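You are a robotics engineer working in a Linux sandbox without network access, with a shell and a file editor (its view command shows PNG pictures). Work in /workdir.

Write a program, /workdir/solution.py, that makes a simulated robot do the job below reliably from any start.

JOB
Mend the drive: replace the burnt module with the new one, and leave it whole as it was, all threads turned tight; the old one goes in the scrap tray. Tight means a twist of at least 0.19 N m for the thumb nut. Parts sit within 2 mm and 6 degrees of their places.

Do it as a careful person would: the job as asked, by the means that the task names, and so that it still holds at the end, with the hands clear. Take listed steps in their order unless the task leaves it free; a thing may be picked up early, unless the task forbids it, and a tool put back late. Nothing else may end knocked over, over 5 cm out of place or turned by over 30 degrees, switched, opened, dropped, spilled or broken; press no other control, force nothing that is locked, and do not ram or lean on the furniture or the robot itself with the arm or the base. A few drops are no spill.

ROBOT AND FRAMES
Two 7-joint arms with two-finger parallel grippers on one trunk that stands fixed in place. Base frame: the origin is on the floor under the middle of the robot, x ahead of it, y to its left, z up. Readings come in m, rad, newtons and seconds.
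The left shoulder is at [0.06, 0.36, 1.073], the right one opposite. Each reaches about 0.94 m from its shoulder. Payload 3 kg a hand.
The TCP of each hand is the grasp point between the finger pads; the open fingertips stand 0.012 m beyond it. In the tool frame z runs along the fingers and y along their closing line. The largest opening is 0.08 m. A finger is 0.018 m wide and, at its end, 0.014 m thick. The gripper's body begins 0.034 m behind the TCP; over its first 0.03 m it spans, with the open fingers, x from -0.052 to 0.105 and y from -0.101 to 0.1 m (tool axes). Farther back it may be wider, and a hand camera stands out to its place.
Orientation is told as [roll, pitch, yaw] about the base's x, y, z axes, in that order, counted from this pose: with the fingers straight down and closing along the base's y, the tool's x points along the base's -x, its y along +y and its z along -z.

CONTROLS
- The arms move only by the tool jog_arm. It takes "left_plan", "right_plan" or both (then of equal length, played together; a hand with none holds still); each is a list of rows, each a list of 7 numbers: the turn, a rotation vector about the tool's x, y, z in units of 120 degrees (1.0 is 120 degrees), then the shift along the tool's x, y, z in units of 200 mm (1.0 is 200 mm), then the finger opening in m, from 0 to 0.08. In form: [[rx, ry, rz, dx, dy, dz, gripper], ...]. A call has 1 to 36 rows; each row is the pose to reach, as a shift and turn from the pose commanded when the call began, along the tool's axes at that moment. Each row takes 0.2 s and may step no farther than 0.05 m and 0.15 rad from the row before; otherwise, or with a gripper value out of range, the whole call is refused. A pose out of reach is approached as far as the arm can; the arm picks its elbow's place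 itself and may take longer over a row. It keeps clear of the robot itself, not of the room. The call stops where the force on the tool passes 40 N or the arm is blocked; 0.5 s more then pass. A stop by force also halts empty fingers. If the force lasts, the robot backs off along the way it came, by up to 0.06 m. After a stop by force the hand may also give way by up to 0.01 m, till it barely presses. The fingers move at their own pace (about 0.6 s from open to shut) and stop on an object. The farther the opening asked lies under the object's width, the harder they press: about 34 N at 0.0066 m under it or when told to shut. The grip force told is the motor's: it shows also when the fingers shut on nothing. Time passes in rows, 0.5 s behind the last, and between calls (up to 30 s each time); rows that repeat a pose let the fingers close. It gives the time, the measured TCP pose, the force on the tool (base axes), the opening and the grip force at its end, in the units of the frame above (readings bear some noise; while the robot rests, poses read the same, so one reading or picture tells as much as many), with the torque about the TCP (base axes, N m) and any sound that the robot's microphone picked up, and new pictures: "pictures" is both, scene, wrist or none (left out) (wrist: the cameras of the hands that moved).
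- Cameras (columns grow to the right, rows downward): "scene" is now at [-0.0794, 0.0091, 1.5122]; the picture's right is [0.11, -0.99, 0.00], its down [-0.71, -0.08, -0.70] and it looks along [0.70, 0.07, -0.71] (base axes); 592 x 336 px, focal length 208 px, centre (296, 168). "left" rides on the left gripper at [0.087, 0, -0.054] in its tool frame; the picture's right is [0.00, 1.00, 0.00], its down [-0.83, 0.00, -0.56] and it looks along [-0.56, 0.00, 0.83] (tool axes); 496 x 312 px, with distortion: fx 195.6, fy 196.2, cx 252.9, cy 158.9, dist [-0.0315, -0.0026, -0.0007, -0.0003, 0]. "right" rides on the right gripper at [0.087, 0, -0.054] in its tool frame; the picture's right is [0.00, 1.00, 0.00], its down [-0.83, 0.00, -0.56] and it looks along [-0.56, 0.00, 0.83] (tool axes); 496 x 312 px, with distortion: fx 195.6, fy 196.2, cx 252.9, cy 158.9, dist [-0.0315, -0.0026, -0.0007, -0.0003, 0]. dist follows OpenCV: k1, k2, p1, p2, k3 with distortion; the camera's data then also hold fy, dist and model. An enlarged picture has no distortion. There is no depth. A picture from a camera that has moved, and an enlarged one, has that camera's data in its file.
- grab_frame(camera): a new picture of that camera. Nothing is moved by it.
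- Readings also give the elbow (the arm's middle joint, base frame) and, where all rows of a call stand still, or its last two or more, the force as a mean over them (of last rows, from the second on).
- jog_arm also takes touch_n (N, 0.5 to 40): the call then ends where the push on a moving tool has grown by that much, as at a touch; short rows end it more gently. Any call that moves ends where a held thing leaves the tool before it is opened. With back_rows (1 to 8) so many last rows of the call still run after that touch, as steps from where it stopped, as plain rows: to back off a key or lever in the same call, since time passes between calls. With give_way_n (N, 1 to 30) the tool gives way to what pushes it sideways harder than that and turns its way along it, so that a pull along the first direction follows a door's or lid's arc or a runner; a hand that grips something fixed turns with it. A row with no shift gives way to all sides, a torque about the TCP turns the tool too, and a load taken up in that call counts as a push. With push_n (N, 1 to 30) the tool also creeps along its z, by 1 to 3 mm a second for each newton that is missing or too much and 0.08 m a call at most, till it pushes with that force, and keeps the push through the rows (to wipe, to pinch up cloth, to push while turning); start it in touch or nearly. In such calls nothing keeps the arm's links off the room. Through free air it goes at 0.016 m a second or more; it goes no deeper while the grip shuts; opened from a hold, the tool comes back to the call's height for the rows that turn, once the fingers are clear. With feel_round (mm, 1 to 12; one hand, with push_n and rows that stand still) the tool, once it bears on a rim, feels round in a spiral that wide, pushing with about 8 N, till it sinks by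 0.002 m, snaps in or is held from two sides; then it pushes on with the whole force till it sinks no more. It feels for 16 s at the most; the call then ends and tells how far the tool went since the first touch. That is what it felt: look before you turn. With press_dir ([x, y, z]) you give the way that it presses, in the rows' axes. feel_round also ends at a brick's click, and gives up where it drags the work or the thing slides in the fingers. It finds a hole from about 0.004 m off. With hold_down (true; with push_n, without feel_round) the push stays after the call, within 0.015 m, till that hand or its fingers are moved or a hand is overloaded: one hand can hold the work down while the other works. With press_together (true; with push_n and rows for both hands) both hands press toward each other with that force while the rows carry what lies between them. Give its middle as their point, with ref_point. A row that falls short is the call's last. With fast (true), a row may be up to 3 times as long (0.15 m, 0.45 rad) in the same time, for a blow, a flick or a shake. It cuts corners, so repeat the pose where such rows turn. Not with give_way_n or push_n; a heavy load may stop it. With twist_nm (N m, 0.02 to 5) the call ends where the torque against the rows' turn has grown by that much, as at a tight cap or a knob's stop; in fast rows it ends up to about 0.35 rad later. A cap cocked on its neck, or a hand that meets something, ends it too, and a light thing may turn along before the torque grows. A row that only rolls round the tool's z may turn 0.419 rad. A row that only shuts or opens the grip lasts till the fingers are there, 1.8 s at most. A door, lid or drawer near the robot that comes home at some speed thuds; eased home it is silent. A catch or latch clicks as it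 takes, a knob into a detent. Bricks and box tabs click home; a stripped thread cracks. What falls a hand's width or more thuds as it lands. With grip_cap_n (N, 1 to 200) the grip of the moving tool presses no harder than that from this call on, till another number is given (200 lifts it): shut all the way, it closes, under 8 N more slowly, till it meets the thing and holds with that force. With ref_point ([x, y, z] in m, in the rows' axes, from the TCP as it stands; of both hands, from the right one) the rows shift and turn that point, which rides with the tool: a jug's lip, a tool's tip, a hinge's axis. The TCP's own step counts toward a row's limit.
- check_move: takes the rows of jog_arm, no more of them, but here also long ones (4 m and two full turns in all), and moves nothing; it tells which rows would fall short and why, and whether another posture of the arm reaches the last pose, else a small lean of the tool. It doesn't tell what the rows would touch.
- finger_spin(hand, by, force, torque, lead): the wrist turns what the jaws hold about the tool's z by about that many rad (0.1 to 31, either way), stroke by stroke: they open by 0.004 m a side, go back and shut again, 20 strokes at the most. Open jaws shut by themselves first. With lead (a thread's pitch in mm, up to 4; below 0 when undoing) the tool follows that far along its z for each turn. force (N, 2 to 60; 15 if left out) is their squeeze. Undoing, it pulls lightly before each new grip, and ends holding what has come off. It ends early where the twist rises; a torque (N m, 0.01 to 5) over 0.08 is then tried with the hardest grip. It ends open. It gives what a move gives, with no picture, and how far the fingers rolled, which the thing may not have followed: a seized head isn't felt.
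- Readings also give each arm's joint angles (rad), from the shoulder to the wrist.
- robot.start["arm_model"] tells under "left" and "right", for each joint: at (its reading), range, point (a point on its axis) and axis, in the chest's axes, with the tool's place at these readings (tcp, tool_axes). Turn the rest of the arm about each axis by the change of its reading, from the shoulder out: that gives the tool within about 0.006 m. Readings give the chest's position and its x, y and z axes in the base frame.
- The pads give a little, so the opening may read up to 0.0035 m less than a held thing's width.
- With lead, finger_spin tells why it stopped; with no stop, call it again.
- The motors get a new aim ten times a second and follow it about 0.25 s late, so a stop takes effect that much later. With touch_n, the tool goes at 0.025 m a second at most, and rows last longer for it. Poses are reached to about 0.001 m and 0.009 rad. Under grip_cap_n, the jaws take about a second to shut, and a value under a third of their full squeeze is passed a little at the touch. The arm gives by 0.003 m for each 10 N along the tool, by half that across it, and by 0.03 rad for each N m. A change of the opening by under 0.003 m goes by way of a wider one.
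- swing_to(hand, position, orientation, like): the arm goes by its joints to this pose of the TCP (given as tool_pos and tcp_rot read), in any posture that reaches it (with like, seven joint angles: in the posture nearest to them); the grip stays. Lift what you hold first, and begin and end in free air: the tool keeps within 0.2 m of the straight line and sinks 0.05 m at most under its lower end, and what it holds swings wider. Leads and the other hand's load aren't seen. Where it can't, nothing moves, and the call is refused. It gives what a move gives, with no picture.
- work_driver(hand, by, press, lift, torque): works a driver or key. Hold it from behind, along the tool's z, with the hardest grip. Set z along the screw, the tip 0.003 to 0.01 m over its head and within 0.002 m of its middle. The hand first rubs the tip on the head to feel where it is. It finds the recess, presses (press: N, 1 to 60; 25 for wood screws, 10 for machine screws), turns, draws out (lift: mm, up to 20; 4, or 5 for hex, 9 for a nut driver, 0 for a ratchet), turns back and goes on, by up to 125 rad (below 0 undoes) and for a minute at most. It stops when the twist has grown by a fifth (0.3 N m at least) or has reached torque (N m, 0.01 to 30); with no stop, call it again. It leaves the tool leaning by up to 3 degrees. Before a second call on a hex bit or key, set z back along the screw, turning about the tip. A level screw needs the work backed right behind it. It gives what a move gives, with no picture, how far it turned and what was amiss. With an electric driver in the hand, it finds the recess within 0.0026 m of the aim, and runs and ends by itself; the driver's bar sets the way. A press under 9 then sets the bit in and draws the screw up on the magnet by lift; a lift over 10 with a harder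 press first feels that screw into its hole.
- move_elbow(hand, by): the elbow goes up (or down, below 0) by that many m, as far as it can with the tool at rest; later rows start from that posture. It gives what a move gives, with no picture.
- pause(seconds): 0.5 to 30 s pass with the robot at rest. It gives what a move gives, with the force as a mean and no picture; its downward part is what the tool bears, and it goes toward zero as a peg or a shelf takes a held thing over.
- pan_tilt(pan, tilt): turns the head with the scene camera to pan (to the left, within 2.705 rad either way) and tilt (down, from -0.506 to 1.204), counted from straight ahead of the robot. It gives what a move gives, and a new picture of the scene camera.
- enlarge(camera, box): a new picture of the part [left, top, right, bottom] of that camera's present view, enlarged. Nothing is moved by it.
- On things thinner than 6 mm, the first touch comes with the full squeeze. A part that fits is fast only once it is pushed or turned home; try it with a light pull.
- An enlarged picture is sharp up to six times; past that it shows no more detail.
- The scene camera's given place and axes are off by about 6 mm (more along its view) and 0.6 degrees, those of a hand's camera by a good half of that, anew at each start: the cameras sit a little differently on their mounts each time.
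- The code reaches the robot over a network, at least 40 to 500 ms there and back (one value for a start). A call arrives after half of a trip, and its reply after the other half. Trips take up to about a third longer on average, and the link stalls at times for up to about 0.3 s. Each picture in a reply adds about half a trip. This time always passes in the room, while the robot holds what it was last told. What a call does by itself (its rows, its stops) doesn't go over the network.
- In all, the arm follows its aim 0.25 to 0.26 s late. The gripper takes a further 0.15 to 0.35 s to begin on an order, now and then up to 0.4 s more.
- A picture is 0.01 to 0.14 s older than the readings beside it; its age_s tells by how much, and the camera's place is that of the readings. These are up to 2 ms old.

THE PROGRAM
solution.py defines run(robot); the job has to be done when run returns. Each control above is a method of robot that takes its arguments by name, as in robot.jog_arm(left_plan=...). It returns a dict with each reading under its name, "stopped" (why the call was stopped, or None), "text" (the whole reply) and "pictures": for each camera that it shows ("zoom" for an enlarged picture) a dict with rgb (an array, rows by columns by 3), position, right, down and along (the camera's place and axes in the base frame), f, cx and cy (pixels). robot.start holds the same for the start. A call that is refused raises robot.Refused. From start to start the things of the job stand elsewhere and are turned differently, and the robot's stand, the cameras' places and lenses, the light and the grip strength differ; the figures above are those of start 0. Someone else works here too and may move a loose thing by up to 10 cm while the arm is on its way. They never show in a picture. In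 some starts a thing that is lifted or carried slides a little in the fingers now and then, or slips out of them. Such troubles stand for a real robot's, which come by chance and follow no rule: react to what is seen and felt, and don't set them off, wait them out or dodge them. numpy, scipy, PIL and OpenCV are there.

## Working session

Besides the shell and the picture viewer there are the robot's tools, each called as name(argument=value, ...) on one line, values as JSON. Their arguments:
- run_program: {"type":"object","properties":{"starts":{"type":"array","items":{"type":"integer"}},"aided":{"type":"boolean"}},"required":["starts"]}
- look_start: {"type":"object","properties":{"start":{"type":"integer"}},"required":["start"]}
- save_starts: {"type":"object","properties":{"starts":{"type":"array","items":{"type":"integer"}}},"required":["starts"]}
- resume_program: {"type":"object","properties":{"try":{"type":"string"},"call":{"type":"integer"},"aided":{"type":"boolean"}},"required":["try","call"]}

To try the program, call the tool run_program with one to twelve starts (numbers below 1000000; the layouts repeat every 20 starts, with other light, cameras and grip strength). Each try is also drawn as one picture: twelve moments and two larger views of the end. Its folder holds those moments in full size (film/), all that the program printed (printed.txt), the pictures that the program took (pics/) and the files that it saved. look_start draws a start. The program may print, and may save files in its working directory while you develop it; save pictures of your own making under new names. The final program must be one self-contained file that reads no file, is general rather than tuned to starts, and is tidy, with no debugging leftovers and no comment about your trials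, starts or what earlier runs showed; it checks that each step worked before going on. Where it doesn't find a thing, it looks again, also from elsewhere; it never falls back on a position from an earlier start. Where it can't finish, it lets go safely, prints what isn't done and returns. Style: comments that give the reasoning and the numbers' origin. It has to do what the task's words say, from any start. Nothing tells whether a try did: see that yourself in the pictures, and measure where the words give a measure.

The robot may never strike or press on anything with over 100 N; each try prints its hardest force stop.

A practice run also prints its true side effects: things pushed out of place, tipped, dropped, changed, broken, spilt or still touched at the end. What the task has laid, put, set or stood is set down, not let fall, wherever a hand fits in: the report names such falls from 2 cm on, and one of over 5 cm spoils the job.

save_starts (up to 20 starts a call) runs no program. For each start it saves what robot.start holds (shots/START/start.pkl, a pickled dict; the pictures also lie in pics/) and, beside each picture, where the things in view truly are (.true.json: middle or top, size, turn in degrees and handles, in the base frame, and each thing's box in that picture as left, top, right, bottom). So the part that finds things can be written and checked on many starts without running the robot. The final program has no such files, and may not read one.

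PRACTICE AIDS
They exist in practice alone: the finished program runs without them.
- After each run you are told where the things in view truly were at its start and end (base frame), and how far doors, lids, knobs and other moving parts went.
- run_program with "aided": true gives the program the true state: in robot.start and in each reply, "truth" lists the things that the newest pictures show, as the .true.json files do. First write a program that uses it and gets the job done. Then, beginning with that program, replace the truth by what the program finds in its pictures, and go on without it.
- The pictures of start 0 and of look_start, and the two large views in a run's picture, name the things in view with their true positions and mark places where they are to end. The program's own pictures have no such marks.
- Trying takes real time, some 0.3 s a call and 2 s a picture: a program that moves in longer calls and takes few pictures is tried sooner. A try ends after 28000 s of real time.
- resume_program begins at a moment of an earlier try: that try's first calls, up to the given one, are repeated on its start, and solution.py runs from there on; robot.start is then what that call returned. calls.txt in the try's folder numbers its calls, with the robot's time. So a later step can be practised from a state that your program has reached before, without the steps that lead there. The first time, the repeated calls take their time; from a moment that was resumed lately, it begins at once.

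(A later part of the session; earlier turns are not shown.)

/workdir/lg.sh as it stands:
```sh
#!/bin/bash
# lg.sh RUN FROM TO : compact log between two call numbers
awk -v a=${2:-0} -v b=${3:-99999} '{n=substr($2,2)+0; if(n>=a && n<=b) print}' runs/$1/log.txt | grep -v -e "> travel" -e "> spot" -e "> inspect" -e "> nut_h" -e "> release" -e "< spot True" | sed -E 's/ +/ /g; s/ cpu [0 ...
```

resume_program(try="038_start25", call=359, aided=true)

```text
start 25: the program ran to its end; ended at 833 s after 164 calls; force stops 0; side effects: none; picture: runs/039_start25/film.png
truly, at the start (base frame, m): motor drive middle [0.745, 0.137, 0.787], turned -90.0 degrees; new module middle [0.505, -0.022, 0.755], turned -41.0 degrees; drive heat sink middle [0.745, 0.137, 0.786], turned -90.0 degrees; drive fan middle [0.745, 0.137, 0.805], turned -90.0 degrees; finger guard middle [0.745, 0.137, 0.818], turned -90.0 degrees; thumb nut middle [0.745, 0.173, 0.83], turned -90.0 degrees; thumb nut middle [0.745, 0.101, 0.83], turned -90.0 degrees; burnt module middle [0.745, 0.137, 0.767], turned -90.0 degrees; scrap tray top [0.601, -0.12, 0.744], turned -135.0 degrees; scrap tray middle [0.601, -0.12, 0.752], turned -135.0 degrees; motor drive leaflet middle [0.874, -0.086, 0.873], turned -134.0 degrees; spares plate middle [0.505, -0.022, 0.744], turned -131.0 degrees
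truly, at the end (base frame, m): motor drive middle [0.739, 0.138, 0.787], turned -91.0 degrees; new module middle [0.739, 0.138, 0.767], turned -91.0 degrees; drive heat sink middle [0.739, 0.138, 0.787], turned -90.0 degrees; drive fan middle [0.739, 0.138, 0.806], turned -90.0 degrees; finger guard middle [0.74, 0.138, 0.818], turned -90.0 degrees; thumb nut middle [0.74, 0.174, 0.832], turned -122.0 degrees; thumb nut middle [0.739, 0.102, 0.83], turned 177.0 degrees; burnt module middle [0.601, -0.12, 0.751], turned -120.0 degrees; scrap tray top [0.601, -0.12, 0.744], turned -135.0 degrees; motor drive leaflet middle [0.874, -0.086, 0.873], turned -134.0 degrees; scrap tray middle [0.601, -0.12, 0.752], turned -135.0 degrees; spares plate middle [0.505, -0.022, 0.744], turned -131.0 degrees; mini reel middle [0.989, 0.285, 0.793], turned -135.0 degrees; placer nozzle middle [0.938, 0.371, 0.769], turned -135.0 degrees; mini reel middle [1.013, 0.309, 0.793], turned -135.0 degrees; reel stand middle [1.003, 0.343, 0.751], turned -135.0 degrees
```

```bash
cd /workdir; grep "SWEEP\|Trace\|Error" runs/039_start25/log.txt | sed -E 's/ +/ /g' | cut -c1-2600
```

```text
 731.1 #57 SWEEP B off second nut 5.896:-0.02/23.2/-136 5.833:0.01/23.2/-113 5.769:0.03/23.2/-90 5.705:0.03/23.2/-67 5.642:-0.02/23.2/-45 5.578:0.02/23.2/-22 5.514:0.01/23.2/1 5.451:-0.02/23.2/24 5.387:0.03/23.2/47 5.323:0.04/23.2/70 5.260:-0.03/23.2/93 | 5.196:0.00/23.2/116 5.132:0.01/23.2/139 5.069:0.01/23.2/162 5.005:0.03/23.2/-175 4.941:0.00/23.2/-152 4.878:0.01/23.2/-129 4.814:0.07/23.2/-106 4.750:0.04/23.2/-84 4.687:0.00/23.2/-61 4.623:0.03/23.2/-37 4.559:0.00/23.2/-15 4.496:-0.03/23.2/8 | 4.432:0.05/23.4/31 4.368:0.03/23.4/54 4.305:0.02/23.4/77 4.241:0.03/23.4/100 4.177:0.03/23.4/123 4.114:0.00/23.4/146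 4.050:0.06/23.4/169 3.986:0.01/23.4/-168 3.923:0.00/23.4/-146 3.859:-0.01/23.4/-123
 791.7 #123 SWEEP A alone first nut 5.984:0.02/23.7/9 6.008:-0.02/23.7/1/t1 6.032:-0.03/23.7/-8/t1 6.055:0.01/23.7/-16/t1 6.079:-0.03/23.7/-25/t1 6.103:0.03/23.7/-34/t1 6.127:0.00/23.7/-42/t1 6.151:0.02/23.7/-51/t1 6.175:0.03/23.7/-59/t1 6.199:-0.02/23.7/-68/t1 6.223:0.05/23.7/-77/t1 6.246:0.03/23.7/-85/t1 6.270:0.05/23.7/-94/t1 6.294:-0.04/23.7/-102/t2 6.318:0.01/23.7/-111/t2 6.342:0.05/23.7/-120/t2 6.366:0.04/23.7/-128/t2 6.390:0.09/23.7/-136/t2 6.396:0.07/23.7/-139/t2 6.402:0.06/23.7/-141/t2 6.426:0.01/23.7/-150/t2 6.450:0.13/23.7/-158/t2 6.457:0.18/23.7/-160/t2 6.463:0.16/23.7/-163/t2 6.469:0.18/23.7/-165/t2 6.476:0.22/23.7/-167/t2 6.482:0.18/23.7/-170/t2 6.488:0.23/23.7/-172/t2 6.495:0.24/23.7/-174/t2 6.501:0.25/23.7/-176/t2 6.507:0.27/23.7/-178/t2 6.514:0.28/23.7/179/t2 6.520:0.31/23.7/177/t2 6.527:0.36/23.7/175/t2 6.533:0.32/23.7/173/t2 6.539:0.40/23.7/170/t2 6.546:0.38/23.7/168/t2 6.552:0.40/23.7/166/t2 6.558:0.43/23.3/164/t2 6.565:0.43/23.3/162/t2 6.571:0.44/23.3/160/t2 6.578:0.52/23.3/158/t2 6.584:0.44/23.3/156/t2 6.590:0.53/23.3/153/t2 6.597:0.53/23.3/152/t2 6.603:0.56/23.6/150/t2 6.609:0.49/23.9/149/t2 6.616:0.45/24.2/149/t2 6.622:0.51/24.3/148/t2 6.628:0.44/24.6/148/t2 6.635:0.42/24.5/148/t2 6.641:0.36/24.8/147/t2
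 830.5 #162 SWEEP A back first nut 6.633:-0.42/24.6/148/t2 6.625:-0.34/24.4/148/t2 6.617:-0.33/25.0/149/t2 6.609:-0.28/25.1/149/t2 6.601:-0.26/25.1/150/t2 6.593:-0.23/25.2/150/t2 6.585:-0.21/25.2/150/t2 6.578:-0.17/25.0/150/t2 6.570:-0.17/24.8/151/t2 6.562:-0.04/24.8/151/t2 6.554:-0.04/24.7/151/t2 6.546:0.01/24.2/151/t2 6.538:0.10/23.5/151/t2 6.530:-0.11/23.9/151/t2 6.522:-0.39/23.5/151/t2 6.514:-0.48/23.5/154/t2 6.506:-0.47/23.5/156/t2 6.498:-0.39/23.5/159/t2 6.490:-0.37/23.5/162/t2 6.482:-0.35/23.5/165/t2 6.474:-0.31/23.5/168/t2 6.466:-0.27/23.5/171/t2 6.458:-0.25/23.5/174/t2 6.450:-0.27/23.5/176/t2
```

```bash
cd /workdir; ./lg.sh 038_start39 148 190 | grep -v "jog n1 rz-\?0.0" | cut -c1-170 | head -70; echo ......; ./lg.sh 038_start39 226 300 | grep -v "jog n1 rz-\?0.0" | grep -v "match.* 0\.[0-2][0-9] n" | cut -c1-170 | head -110
```

```text
379.4 #148 > lift
383.5 #149 jog n16 rz0.00 d [-0.3 -0.2 -76.8] g0.0 {'touch_n': 8} -> [754.4 71.2 871.7] j7 0.72 gap 49.8 F [0.0, 0.2, -1.2] Tz -0.02 
383.5 #150 match m042_150_heat_sink 0.61 n426 e8.4 (755.2 71.4 851.9 y-160.5 t0.2) ERR [-0.8 -0.5 0.9] y-0.5 tilt 0
383.5 #150 < held True heat sink tool off grip [0.9 -0.1 0.6] [0. -0.4 0.1] ERR [-0.8 -0.5 0.9] y-0.5 tilt 0
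383.5 #150 > park
388.5 #151 jog n14 rz0.79 d [248.4 -146.5 93.5] g0.0 -> [571. -150.8 778.3] j7 0.43 gap 49.8 F [0.5, -0.3, 0.1] Tz 0.0 
388.5 #152 match m043_152_heat_sink 0.56 n378 e7.0 (571.6 -150.7 758.2 y155.0 t0.4) ERR [-0.4 0.3 1.2] y-0.0 tilt 0
388.5 #152 < held True heat sink tool off grip [0.8 -0.1 0.5] [0.2 -0.6 0.2] ERR [-0.4 0.3 1.2] y-0.0 tilt 0
388.5 #152 > set_down
392.6 #153 jog n12 rz0.01 d [1.9 0. 22.2] g0.0 {'touch_n': 5} -> [568.5 -149.8 760.3] j7 0.42 gap 49.8 F [-0.1, 0.4, -0.1] Tz -0.01 TOUCH11ged by as muc 
395.8 #155 jog n4 rz0.00 d [-0.1 0.1 -30.] g60.8 -> [568.5 -148.7 789.6] j7 0.42 gap 60.6 F [-0.3, 0.3, -0.3] Tz 0.03 
395.8 #155 > scrap burnt module
395.8 #155 > pick burnt module
398.5 #156 jog n9 rz0.78 d [-72.8 280. -93.] g80.0 -> [755. 71.2 881.9] j7 -0.73 gap 79.7 F [0.3, -0.2, -0.4] Tz -0.01 
398.5 #157 match m044_157_drive 0.61 n1124 e13.8 (755.1 71.9 740.0 y-160.4 t0.0) ERR [0.1 -0.1 0.] y-0.4 tilt 0
398.5 #157 match m045_157_burnt_module 0.56 n214 e5.3 (754.9 71.9 760.0 y-160.4 t0.0) ERR [-0.1 -0.1 0.] y-0.4 tilt 0
398.5 #157 > take burnt module
401.9 #158 jog n5 rz-0.00 d [48.6 0.1 78.8] g50.0 -> [738.9 118.9 803.5] j7 -0.95 gap 49.4 F [-0.1, 0.2, 0.2] Tz 0.0 
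403.4 #159 jog n3 rz-0.01 d [-23.7 -0.6 18.2] g50.0 -> [748. 90.3 793.3] j7 -0.90 gap 49.4 F [0.3, -0.4, -0.1] Tz 0.04 
407.4 #162 jog n4 rz-0.00 d [0.2 -0.3 15.] g50.0 {'touch_n': 10} -> [748.7 88.1 778.4] j7 -0.90 gap 49.4 F [-0.3, -0.1, -0.5] Tz 0.01 
409.4 #163 > lift
411.1 #164 jog n4 rz-0.00 d [-4.9 0. -16.3] g0.0 {'touch_n': 8} -> [748.5 88.5 794.6] j7 -0.90 gap 38.7 F [0.4, 0.3, 0.1] Tz 0.01 
412.9 #165 jog n5 rz0.00 d [57.2 0.5 -18.] g0.0 -> [729. 143.6 795.7] j7 -0.98 gap 38.7 F [0.0, -0.6, -0.8] Tz -0.02 
412.9 #166 match m046_166_burnt_module 0.74 n139 e6.4 (735.5 127.0 777.1 y-160.2 t0.3) ERR [0.5 -0. 0.1] y-0.2 tilt 0
412.9 #166 < held True burnt module tool off grip [0.5 -0.1 -0.2] [-0. -0.2 -0.] ERR [0.5 -0. 0.1] y-0.2 tilt 0
412.9 #166 !! TROUBLE the burnt module can't be laid in the tray from this grip
412.9 #166 PRINT Trying again, as the burnt module can't be laid in the tray from this grip.
412.9 #166 > recover
412.9 #166 > lift
415.5 #167 jog n4 rz0.00 d [-4.9 -0. -16.3] g0.0 {'touch_n': 8} -> [730.2 144.6 813.2] j7 -0.98 gap 38.7 F [-0.7, 0.4, -0.4] Tz -0.04 
415.5 #167 > park
418.2 #168 jog n8 rz-0.00 d [115. 117.7 3.6] g0.0 -> [803.7 286.1 777.6] j7 -1.21 gap 38.7 F [0.3, -0.2, -1.1] Tz -0.04 
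418.2 #169 match m047_169_burnt_module 0.74 n139 e6.4 (809.9 269.5 759.1 y-160.3 t0.4) ERR [-0.1 0.4 0.1] y-0.3 tilt 0
418.2 #169 < held True burnt module tool off grip [0.6 -0.1 -0.2] [0. -0.3 -0.1] ERR [-0.1 0.4 0.1] y-0.3 tilt 0
418.2 #169 > set_down
422.3 #170 jog n12 rz-0.01 d [7.3 0.2 22.] g0.0 {'touch_n': 5} -> [802.8 287.4 758.3] j7 -1.22 gap 38.7 F [0.1, -0.4, -0.2] Tz 0.03 TOUCH12ged by as muc 
425.8 #172 jog n4 rz0.00 d [-9. 0.1 -28.6] g49.7 -> [803.6 287. 787.5] j7 -1.21 gap 49.9 F [-0.5, 0.6, -0.8] Tz 0.02 
425.8 #172 > scrap burnt module
425.8 #172 > pick burnt module
427.4 #173 jog n4 rz-0.00 d [-21.8 -0.5 -10.4] g80.0 -> [809.9 271.2 804.6] j7 -1.00 gap 79.6 F [-0.5, -0.4, -0.2] Tz 0.02 
427.4 #174 match m048_174_burnt_module 0.71 n185 e7.0 (809.2 270.1 740.0 y-160.3 t0.0) ERR [0.2 0.1 0.] y-0.3 tilt 0
427.4 #174 > take burnt module
429.9 #175 jog n4 rz0.01 d [17. -0.9 21.7] g54.0 -> [801.9 286.7 782.1] j7 -1.21 gap 53.8 F [1.0, -0.8, -0.5] Tz 0.01 
434.9 #179 jog n4 rz-0.00 d [4.5 0.1 14.1] g54.0 {'touch_n': 10} -> [803.4 286.8 758.1] j7 -1.21 gap 53.8 F [1.4, 0.3, -0.7] Tz 0.01 
436.8 #180 > lift
438.5 #181 jog n4 rz0.00 d [-4.9 0.1 -16.3] g0.0 {'touch_n': 8} -> [803.7 286.6 774.9] j7 -1.21 gap 38.8 F [0.2, -0.3, -0.5] Tz 0.03 
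438.5 #182 match m049_182_burnt_module 0.75 n160 e7.0 (809.9 270.1 757.0 y-160.1 t0.4) ERR [-0.1 0. 0.] y0.9 tilt 0
438.5 #182 < held True burnt module tool off grip [0.5 -0.1 0.2] [-0.1 -0.3 -0.] ERR [-0.1 0. 0.] y0.9 tilt 0
444.5 #183 jog n21 rz-0.03 d [-324.9 -239.1 69.5] g0.0 -> [691.3 -106.3 802.5] j7 -0.56 gap 38.8 F [-0.3, -0.3, 0.2] Tz 0.0 
444.5 #184 match m050_184_scrap_tray 0.59 n242 e6.0 (700.6 -123.6 740.0 y21.7 t0.0) ERR [-0.4 0.4 0.5] y-0.3 tilt 0
444.5 #185 match m051_185_burnt_module 0.71 n158 e6.5 (698.0 -122.9 784.3 y-158.6 t0.3) ERR [0. 0.1 0.3] y0.4 tilt 0
444.5 #185 < held True burnt module tool off grip [0.6 -0.1 0.1] [-0.2 -0.3 -0.] ERR [0. 0.1 0.3] y0.4 tilt 0
444.5 #185 > set_down scrap tray
447.3 #186 jog n2 rz-0.00 d [6.2 2. 25.6] g0.0 -> [694. -106.7 775.4] j7 -0.55 gap 38.8 F [0.0, -0.3, -0.3] Tz 0.0 
450.1 #187 jog n9 rz0.00 d [5.3 -0.3 16.6] g0.0 {'touch_n': 5} -> [693.4 -106.8 762.] j7 -0.56 gap 38.8 F [0.4, 0.2, 0.6] Tz -0.07 TOUCH9ged by as much 
453.3 #189 jog n4 rz0.00 d [-9.1 0.5 -28.5] g49.8 -> [692.7 -106.5 790.1] j7 -0.56 gap 50.0 F [0.1, 1.0, -0.2] Tz -0.01 
455.2 #190 jog n5 rz0.00 d [-6.8 -10.9 -23.4] g80.0 -> [683.2 -110. 815.9] j7 -0.46 gap 79.9 F [0.2, 0.0, -0.7] Tz 0.02 
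......
512.0 #226 > lift
513.7 #227 jog n4 rz-0.00 d [-0.1 0. -17.] g0.0 {'touch_n': 8} -> [568.8 -150. 776.1] j7 0.54 gap 49.6 F [0.7, 0.1, -0.9] Tz -0.01 
513.7 #228 match m061_228_heat_sink 0.58 n387 e7.5 (569.1 -149.8 756.5 y154.7 t1.0) ERR [0.3 0.1 -0.5] y0.7 tilt 0
513.7 #228 < held True heat sink tool off grip [0.7 -0.2 0.4] [-0.1 -1.2 0.2] ERR [0.3 0.1 -0.5] y0.7 tilt 0
517.7 #229 jog n15 rz-0.79 d [-72.5 280.2 -92.3] g0.0 -> [689.6 -5.9 858.2] j7 0.71 gap 0.0 F [0.8, 0.3, 0.8] Tz 0.0 STOP stopped in row 11 (left hand): the held thing le
517.7 #229 !! TROUBLE the heat sink slipped out of the fingers
517.7 #229 PRINT Trying again, as the heat sink slipped out of the fingers.
517.7 #229 > recover
521.1 #231 jog n4 rz0.00 d [-0.6 0.1 -30.] g35.0 -> [689.1 -6. 887.3] j7 0.70 gap 35.3 F [-0.9, 0.3, -0.3] Tz 0.03 
521.1 #231 > fit heat sink
521.1 #231 > pick heat sink
521.1 #231 > seek heat sink
524.1 #232 jog n11 rz1.14 d [10.4 27.8 -52.8] g35.0 -> [677.8 19.6 940.9] j7 -0.41 gap 35.3 F [-0.1, 0.1, 1.0] Tz 0.0 
524.1 #233 match m062_233_drive 0.58 n1052 e12.3 (754.9 71.9 740.0 y-160.3 t0.0) ERR [-0.1 -0.1 0.] y-0.3 tilt 0
524.1 #233 match m064_233_heat_sink 0.39 n228 e2.9 (665.3 -4.5 764.0 y-34.6 t180.0) ERR [2.3 -6.5 -9.] y2.4 tilt 166
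524.1 #234 match m070_234_heat_sink 0.35 n110 e1.5 (875.4 -77.2 784.0 y-41.5 t90.0) ERR [221.3 -87.2 23.] y-4.5 tilt 166
524.1 #234 > confirm heat sink
549.9 #235 jog n17 rz-1.83 d [-15.1 -21.8 127.2] g80.0 -> [664. -3.2 812.4] j7 1.35 gap 79.7 F [-0.2, -0.8, -1.0] Tz -0.02 
555.4 #237 jog n20 rz2.10 d [-0.1 -1.8 -1.5] g80.0 -> [665.9 -5.5 814.] j7 -0.54 gap 79.7 F [0.3, 0.2, -0.2] Tz 0.01 
560.6 #239 jog n19 rz2.10 d [0.8 -0.4 0.2] g80.0 -> [664.9 -3.6 814.4] j7 -2.49 gap 79.7 F [-0.6, 0.0, 0.3] Tz 0.01 
560.6 #240 match m074_240_heat_sink 0.55 n865 e10.2 (665.2 1.3 772.8 y-36.2 t166.7) ERR [-0.4 0.1 0.1] y0.8 tilt 166
560.6 #240 < confirm True (665.2 1.3 772.8 y-36.2 t166.7) ERR [-0.4 0.1 0.1] y0.8 tilt 166
560.6 #240 > loose_grip heat sink
560.6 #240 < loose (653.0 -17.1 779.1 y-127.2 t128.9) lean -48 w 50.0 rest 1.00
560.6 #240 > take heat sink
592.1 #241 jog n15 rz-1.05 d [-7.3 16.4 3.] g64.0 -> [653.1 -17.1 811.9] j7 -1.08 gap 64.0 F [-0.1, 0.3, 0.9] Tz 0.01 
593.4 #242 jog n2 rz-0.00 d [-8. 2.2 6.6] g64.0 -> [652.4 -16.7 800.3] j7 -1.07 gap 64.0 F [-0.2, -0.9, -0.8] Tz 0.0 
596.5 #244 jog n6 rz-0.00 d [-16.6 4.3 14.4] g64.0 {'touch_n': 10} -> [653.4 -17.1 779.2] j7 -1.06 gap 64.0 F [-0.3, 0.4, -0.2] Tz -0.01 
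598.5 #245 > lift
600.2 #246 jog n4 rz0.00 d [12.7 -3.6 -10.8] g0.0 {'touch_n': 8} -> [653.3 -17. 795.6] j7 -1.07 gap 51.3 F [-0.3, 0.8, -0.6] Tz 0.02 
600.2 #247 match m075_247_heat_sink 0.61 n220 e6.0 (665.5 1.4 789.4 y-35.6 t165.5) ERR [-0.5 -0.4 -0.2] y1.4 tilt 166
600.2 #247 < held True heat sink tool off grip [0.1 22.8 23.1] [91.9 -92.7 50.6] ERR [-0.5 -0.4 -0.2] y1.4 tilt 166
600.2 #247 > park
606.0 #248 jog n19 rz-0.04 d [-111.3 41.3 -160.7] g0.0 -> [570.1 -198.8 806.8] j7 -1.41 gap 51.4 F [-0.5, -0.9, -1.3] Tz 0.03 
606.0 #249 match m076_249_heat_sink 0.60 n234 e6.1 (569.1 -199.4 782.0 y-39.6 t93.0) ERR [0.8 0.1 0.4] y-1.6 tilt 95
606.0 #249 < held True heat sink tool off grip [0.1 24. 23.6] [93.9 -94.4 48.7] ERR [0.8 0.1 0.4] y-1.6 tilt 95
606.0 #249 > set_down
610.0 #250 jog n11 rz0.00 d [10.7 -0.9 18.3] g0.0 {'touch_n': 5} -> [570.5 -198.2 790.1] j7 -1.46 gap 51.4 F [-0.1, 0.4, -0.9] Tz -0.01 TOUCH11ged by as muc 
613.5 #252 jog n4 rz0.00 d [-16.5 1. -25.1] g62.4 -> [569.7 -199.3 819.6] j7 -1.44 gap 62.5 F [-0.3, 0.6, -0.2] Tz 0.02 
613.5 #252 > seek heat sink
616.4 #253 jog n10 rz-0.81 d [-53.7 -21.3 -109.4] g62.4 -> [562.2 -170.1 941.7] j7 -0.36 gap 62.5 F [-0.6, 1.0, 0.4] Tz 0.01 
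616.4 #254 match m077_254_scrap_tray 0.59 n461 e8.3 (700.8 -123.7 740.0 y21.8 t0.0) ERR [-0.2 0.3 0.5] y-0.2 tilt 0
616.4 #254 match m079_254_heat_sink 0.34 n86 e1.3 (743.4 -528.7 784.0 y25.6 t90.0) ERR [193.2 -313.5 19.] y63.6 tilt 90
616.4 #255 match m083_255_heat_sink 0.34 n259 e2.2 (567.9 -202.0 761.3 y71.7 t88.8) ERR [-0.8 -1.2 -3.5] y-70.3 tilt 90
616.4 #255 match m085_255_heat_sink 0.32 n79 e1.0 (491.1 -267.4 784.0 y-135.1 t90.0) ERR [-78.4 -65.8 19.] y82.9 tilt 90
616.4 #255 > confirm heat sink
638.3 #256 jog n17 rz-1.84 d [-40.1 -9.2 103.8] g80.0 -> [561.6 -211.8 835.1] j7 1.40 gap 80.2 F [-0.1, 0.7, -0.3] Tz 0.01 
643.5 #258 jog n19 rz2.10 d [1.4 1. -3.] g80.0 -> [559.7 -210.6 839.4] j7 -0.56 gap 80.2 F [-0.4, -0.9, -0.7] Tz 0.01 
648.8 #260 jog n19 rz2.10 d [-0.4 0.7 1.5] g80.0 -> [560.7 -212.1 838.2] j7 -2.57 gap 80.2 F [0.3, 0.4, -0.1] Tz -0.01 
648.8 #261 match m087_261_heat_sink 0.47 n838 e7.9 (568.4 -199.9 764.6 y-81.5 t90.2) ERR [0. 0.6 -0.5] y-43.5 tilt 90
648.8 #261 < confirm True (568.4 -199.9 764.6 y-81.5 t90.2) ERR [0. 0.6 -0.5] y-43.5 tilt 90
648.8 #261 > loose_grip heat sink
648.8 #261 < loose (559.7 -211.0 791.5 y52.2 t150.0) lean 30 w 50.0 rest 0.10
648.8 #261 > take heat sink
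685.1 #262 jog n24 rz-2.77 d [-0.8 0. 11.8] g64.0 -> [558.7 -211.2 826.3] j7 0.18 gap 63.8 F [0.6, -0.5, 0.0] Tz -0.02 
689.3 #263 jog n17 rz-1.71 d [2.1 1. 7.3] g64.0 -> [560.7 -210.9 818.8] j7 2.00 gap 63.8 F [0.6, 0.3, 0.0] Tz 0.04 
690.7 #264 jog n2 rz-0.00 d [5.7 0.8 8.4] g64.0 -> [560.2 -211. 809.1] j7 2.00 gap 63.8 F [0.3, -0.1, 1.0] Tz 0.0 
692.6 #265 jog n5 rz0.00 d [9. 0.6 15.1] g64.0 {'touch_n': 10} -> [558.7 -210.1 790.8] j7 2.00 gap 63.8 F [-0.6, 0.3, 0.6] Tz 0.0 
697.9 #269 > lift
699.5 #270 jog n4 rz0.00 d [-8.5 -0.1 -14.7] g0.0 {'touch_n': 8} -> [559.2 -210.7 809.] j7 2.01 gap 51.7 F [0.6, -0.1, -0.1] Tz 0.01 
699.5 #271 match m088_271_heat_sink 0.62 n455 e9.1 (567.0 -200.7 782.6 y-161.7 t89.9) ERR [-0.4 -1.1 0.7] y56.3 tilt 90
699.5 #271 < held True heat sink tool off grip [0.1 -26.2 7.5] [-46.6 46.9 80.5] ERR [-0.4 -1.1 0.7] y56.3 tilt 90
699.5 #271 > park
706.1 #272 jog n22 rz-0.00 d [-8.3 -0.2 39.] g0.0 -> [575.7 -189.7 778.3] j7 1.15 gap 51.7 F [-0.6, 0.1, -0.5] Tz -0.01 
706.1 #273 match m089_273_heat_sink 0.58 n452 e8.1 (560.9 -208.4 761.4 y141.7 t9.6) ERR [-0.3 0. 1.2] y-0.3 tilt 10
706.1 #273 < held True heat sink tool off grip [0. -26.3 7.3] [-46.3 46.5 80.5] ERR [-0.3 0. 1.2] y-0.3 tilt 10
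706.1 #273 > set_down
710.3 #274 jog n11 rz-0.00 d [-16.1 -0.3 13.3] g0.0 {'touch_n': 5} -> [577. -189.6 762.5] j7 1.14 gap 51.7 F [0.4, 0.6, 0.0] Tz 0.0 TOUCH11ged by as muc 
713.9 #276 jog n4 rz0.00 d [23.3 -0.2 -18.9] g62.7 -> [575.8 -190.3 792.] j7 1.16 gap 62.7 F [-0.5, -0.5, 0.4] Tz 0.02 
716.0 #277 jog n17 rz1.47 d [32.6 -0.2 4.6] g80.0 -> [569.2 -194. 799.8] j7 1.04 gap 79.8 F [-0.5, -0.6, 0.2] Tz -0.02 
716.0 #277 !! TROUBLE the arm was stopped: the pose is out of reach
716.0 #277 PRINT Trying again, as the arm was stopped: the pose is out of reach.
716.0 #277 > recover
718.7 #279 jog n4 rz-0.00 d [16.2 -0.1 -25.2] g80.0 -> [569.2 -194.8 830.1] j7 1.05 gap 79.8 F [0.3, 0.7, -0.1] Tz -0.01 
718.7 #279 > fit heat sink
718.7 #279 > pick heat sink
720.0 #280 jog n11 rz1.01 d [2.3 -11. 20.6] g80.0 -> [566.1 -195.2 827.3] j7 0.98 gap 79.8 F [-0.2, 0.1, -0.2] Tz -0.01 
720.0 #280 !! TROUBLE the arm was stopped: the pose is out of reach
720.0 #280 PRINT Trying again, as the arm was stopped: the pose is out of reach.
720.0 #280 > recover
722.7 #282 jog n4 rz0.00 d [14.5 -0.1 -26.3] g80.0 -> [566.9 -194.1 857.1] j7 0.99 gap 79.8 F [-0.2, -0.3, 0.6] Tz 0.02 
722.7 #282 > fit heat sink
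722.7 #282 > pick heat sink
725.6 #283 jog n10 rz0.90 d [-12.5 -13.8 42.4] g80.0 -> [560.8 -210.3 814.3] j7 0.30 gap 79.8 F [-0.2, 0.0, -1.1] Tz -0.01 
725.6 #284 match m090_284_heat_sink 0.47 n415 e5.4 (559.0 -211.3 740.0 y141.2 t0.0) ERR [-0. 0.7 0.] y0.2 tilt 0
725.6 #284 > take heat sink
728.0 #285 jog n2 rz0.01 d [0.8 -2.1 21.5] g64.0 -> [558.9 -211.3 793.4] j7 0.30 gap 63.5 F [-0.3, -0.3, -0.3] Tz -0.05 
729.3 #286 jog n2 rz0.01 d [-0. 0. 10.4] g64.0 -> [558.1 -211.8 782.5] j7 0.30 gap 63.5 F [-0.4, -0.4, 0.2] Tz 0.02 
732.5 #288 jog n6 rz-0.00 d [0.2 0.2 23.3] g64.0 {'touch_n': 10} -> [559.9 -210.3 760.2] j7 0.30 gap 63.5 F [-0.2, 0.3, -0.8] Tz 0.01 
737.7 #292 > lift
739.4 #293 jog n4 rz-0.00 d [0. -0. -17.] g0.0 {'touch_n': 8} -> [559.6 -211.4 777.4] j7 0.30 gap 49.6 F [1.3, -0.3, -0.8] Tz -0.01 
739.4 #294 match m091_294_heat_sink 0.58 n418 e7.9 (559.7 -211.6 757.2 y141.1 t0.7) ERR [-0.2 0.3 0.2] y0.1 tilt 0
739.4 #294 < held True heat sink tool off grip [0.7 -0. -0.3] [0.1 -0.8 0.] ERR [-0.2 0.3 0.2] y0.1 tilt 0
744.6 #295 jog n17 rz-1.02 d [26. 342.6 -92.8] g0.0 -> [753.6 72.5 870.5] j7 0.77 gap 49.6 F [-0.4, -0.1, -1.4] Tz 0.02 
744.6 #295 > line_up
744.6 #296 match m092_296_heat_sink 0.60 n402 e8.0 (754.4 73.0 849.9 y-160.6 t0.9) ERR [0.2 -0. -0.1] y-0.6 tilt 1
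744.6 #296 < held True heat sink tool off grip [0.6 -0.1 -0.6] [0.1 -0.1 0.1] ERR [0.2 -0. -0.1] y-0.6 tilt 1
744.6 #297 match m093_297_drive 0.59 n803 e11.2 (755.0 72.1 740.0 y-160.5 t0.0) ERR [0. 0.1 0.] y-0.5 tilt 0
748.2 #298 jog n2 rz0.01 d [-0.4 -1.1 12.4] g0.0 -> [755.1 72.1 857.1] j7 0.76 gap 49.6 F [-0.5, 0.0, -0.4] Tz 0.0 
```

```bash
cd /workdir; ls; wc -l src/*.py; cat build.sh; ls dev
```

```text
__pycache__
build.sh
dev
ed.py
lg.sh
mont.py
old
pics
runs
shots
solution.py
src
start0
tab.py
tw.sh
v
   87 src/a_geom.py
  218 src/b_shapes.py
  235 src/c_eye.py
  121 src/d_hand.py
  188 src/e_bench.py
  335 src/f_look.py
  648 src/g_job.py
 1832 total
#!/bin/bash
# build.sh [extra files]: joins the sources into solution.py
cd /workdir; cat src/*.py "$@" > solution.py; python -m py_compile solution.py && wc -l solution.py
dims.json
dims2.json
e1.py
e10.py
e11.py
e12.py
e13.py
e14.py
e15.py
e16.py
e17.py
e18.py
e19.py
e2.py
e20.py
e3.py
e4.py
e5.py
e6.py
e7.py
e8.py
e9.py
hook.py
inject.py
lastyaw.py
lib0.py
mounts.pkl
ortho.py
t1.py
t10.py
t2.py
t20.py
t21.py
t22.py
t23.py
t24.py
t25.py
t3.py
t4.py
t5.py
t6.py
t7.py
t8.py
t9.py
vt.py
x_a.py
x_elbow.py
x_end.py
x_feel.py
x_t8.py
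x_tw.py
x_tw2.py
x_tw3.py
x_tw4.py
x_tw5.py
x_tw6.py
x_tw7.py
```

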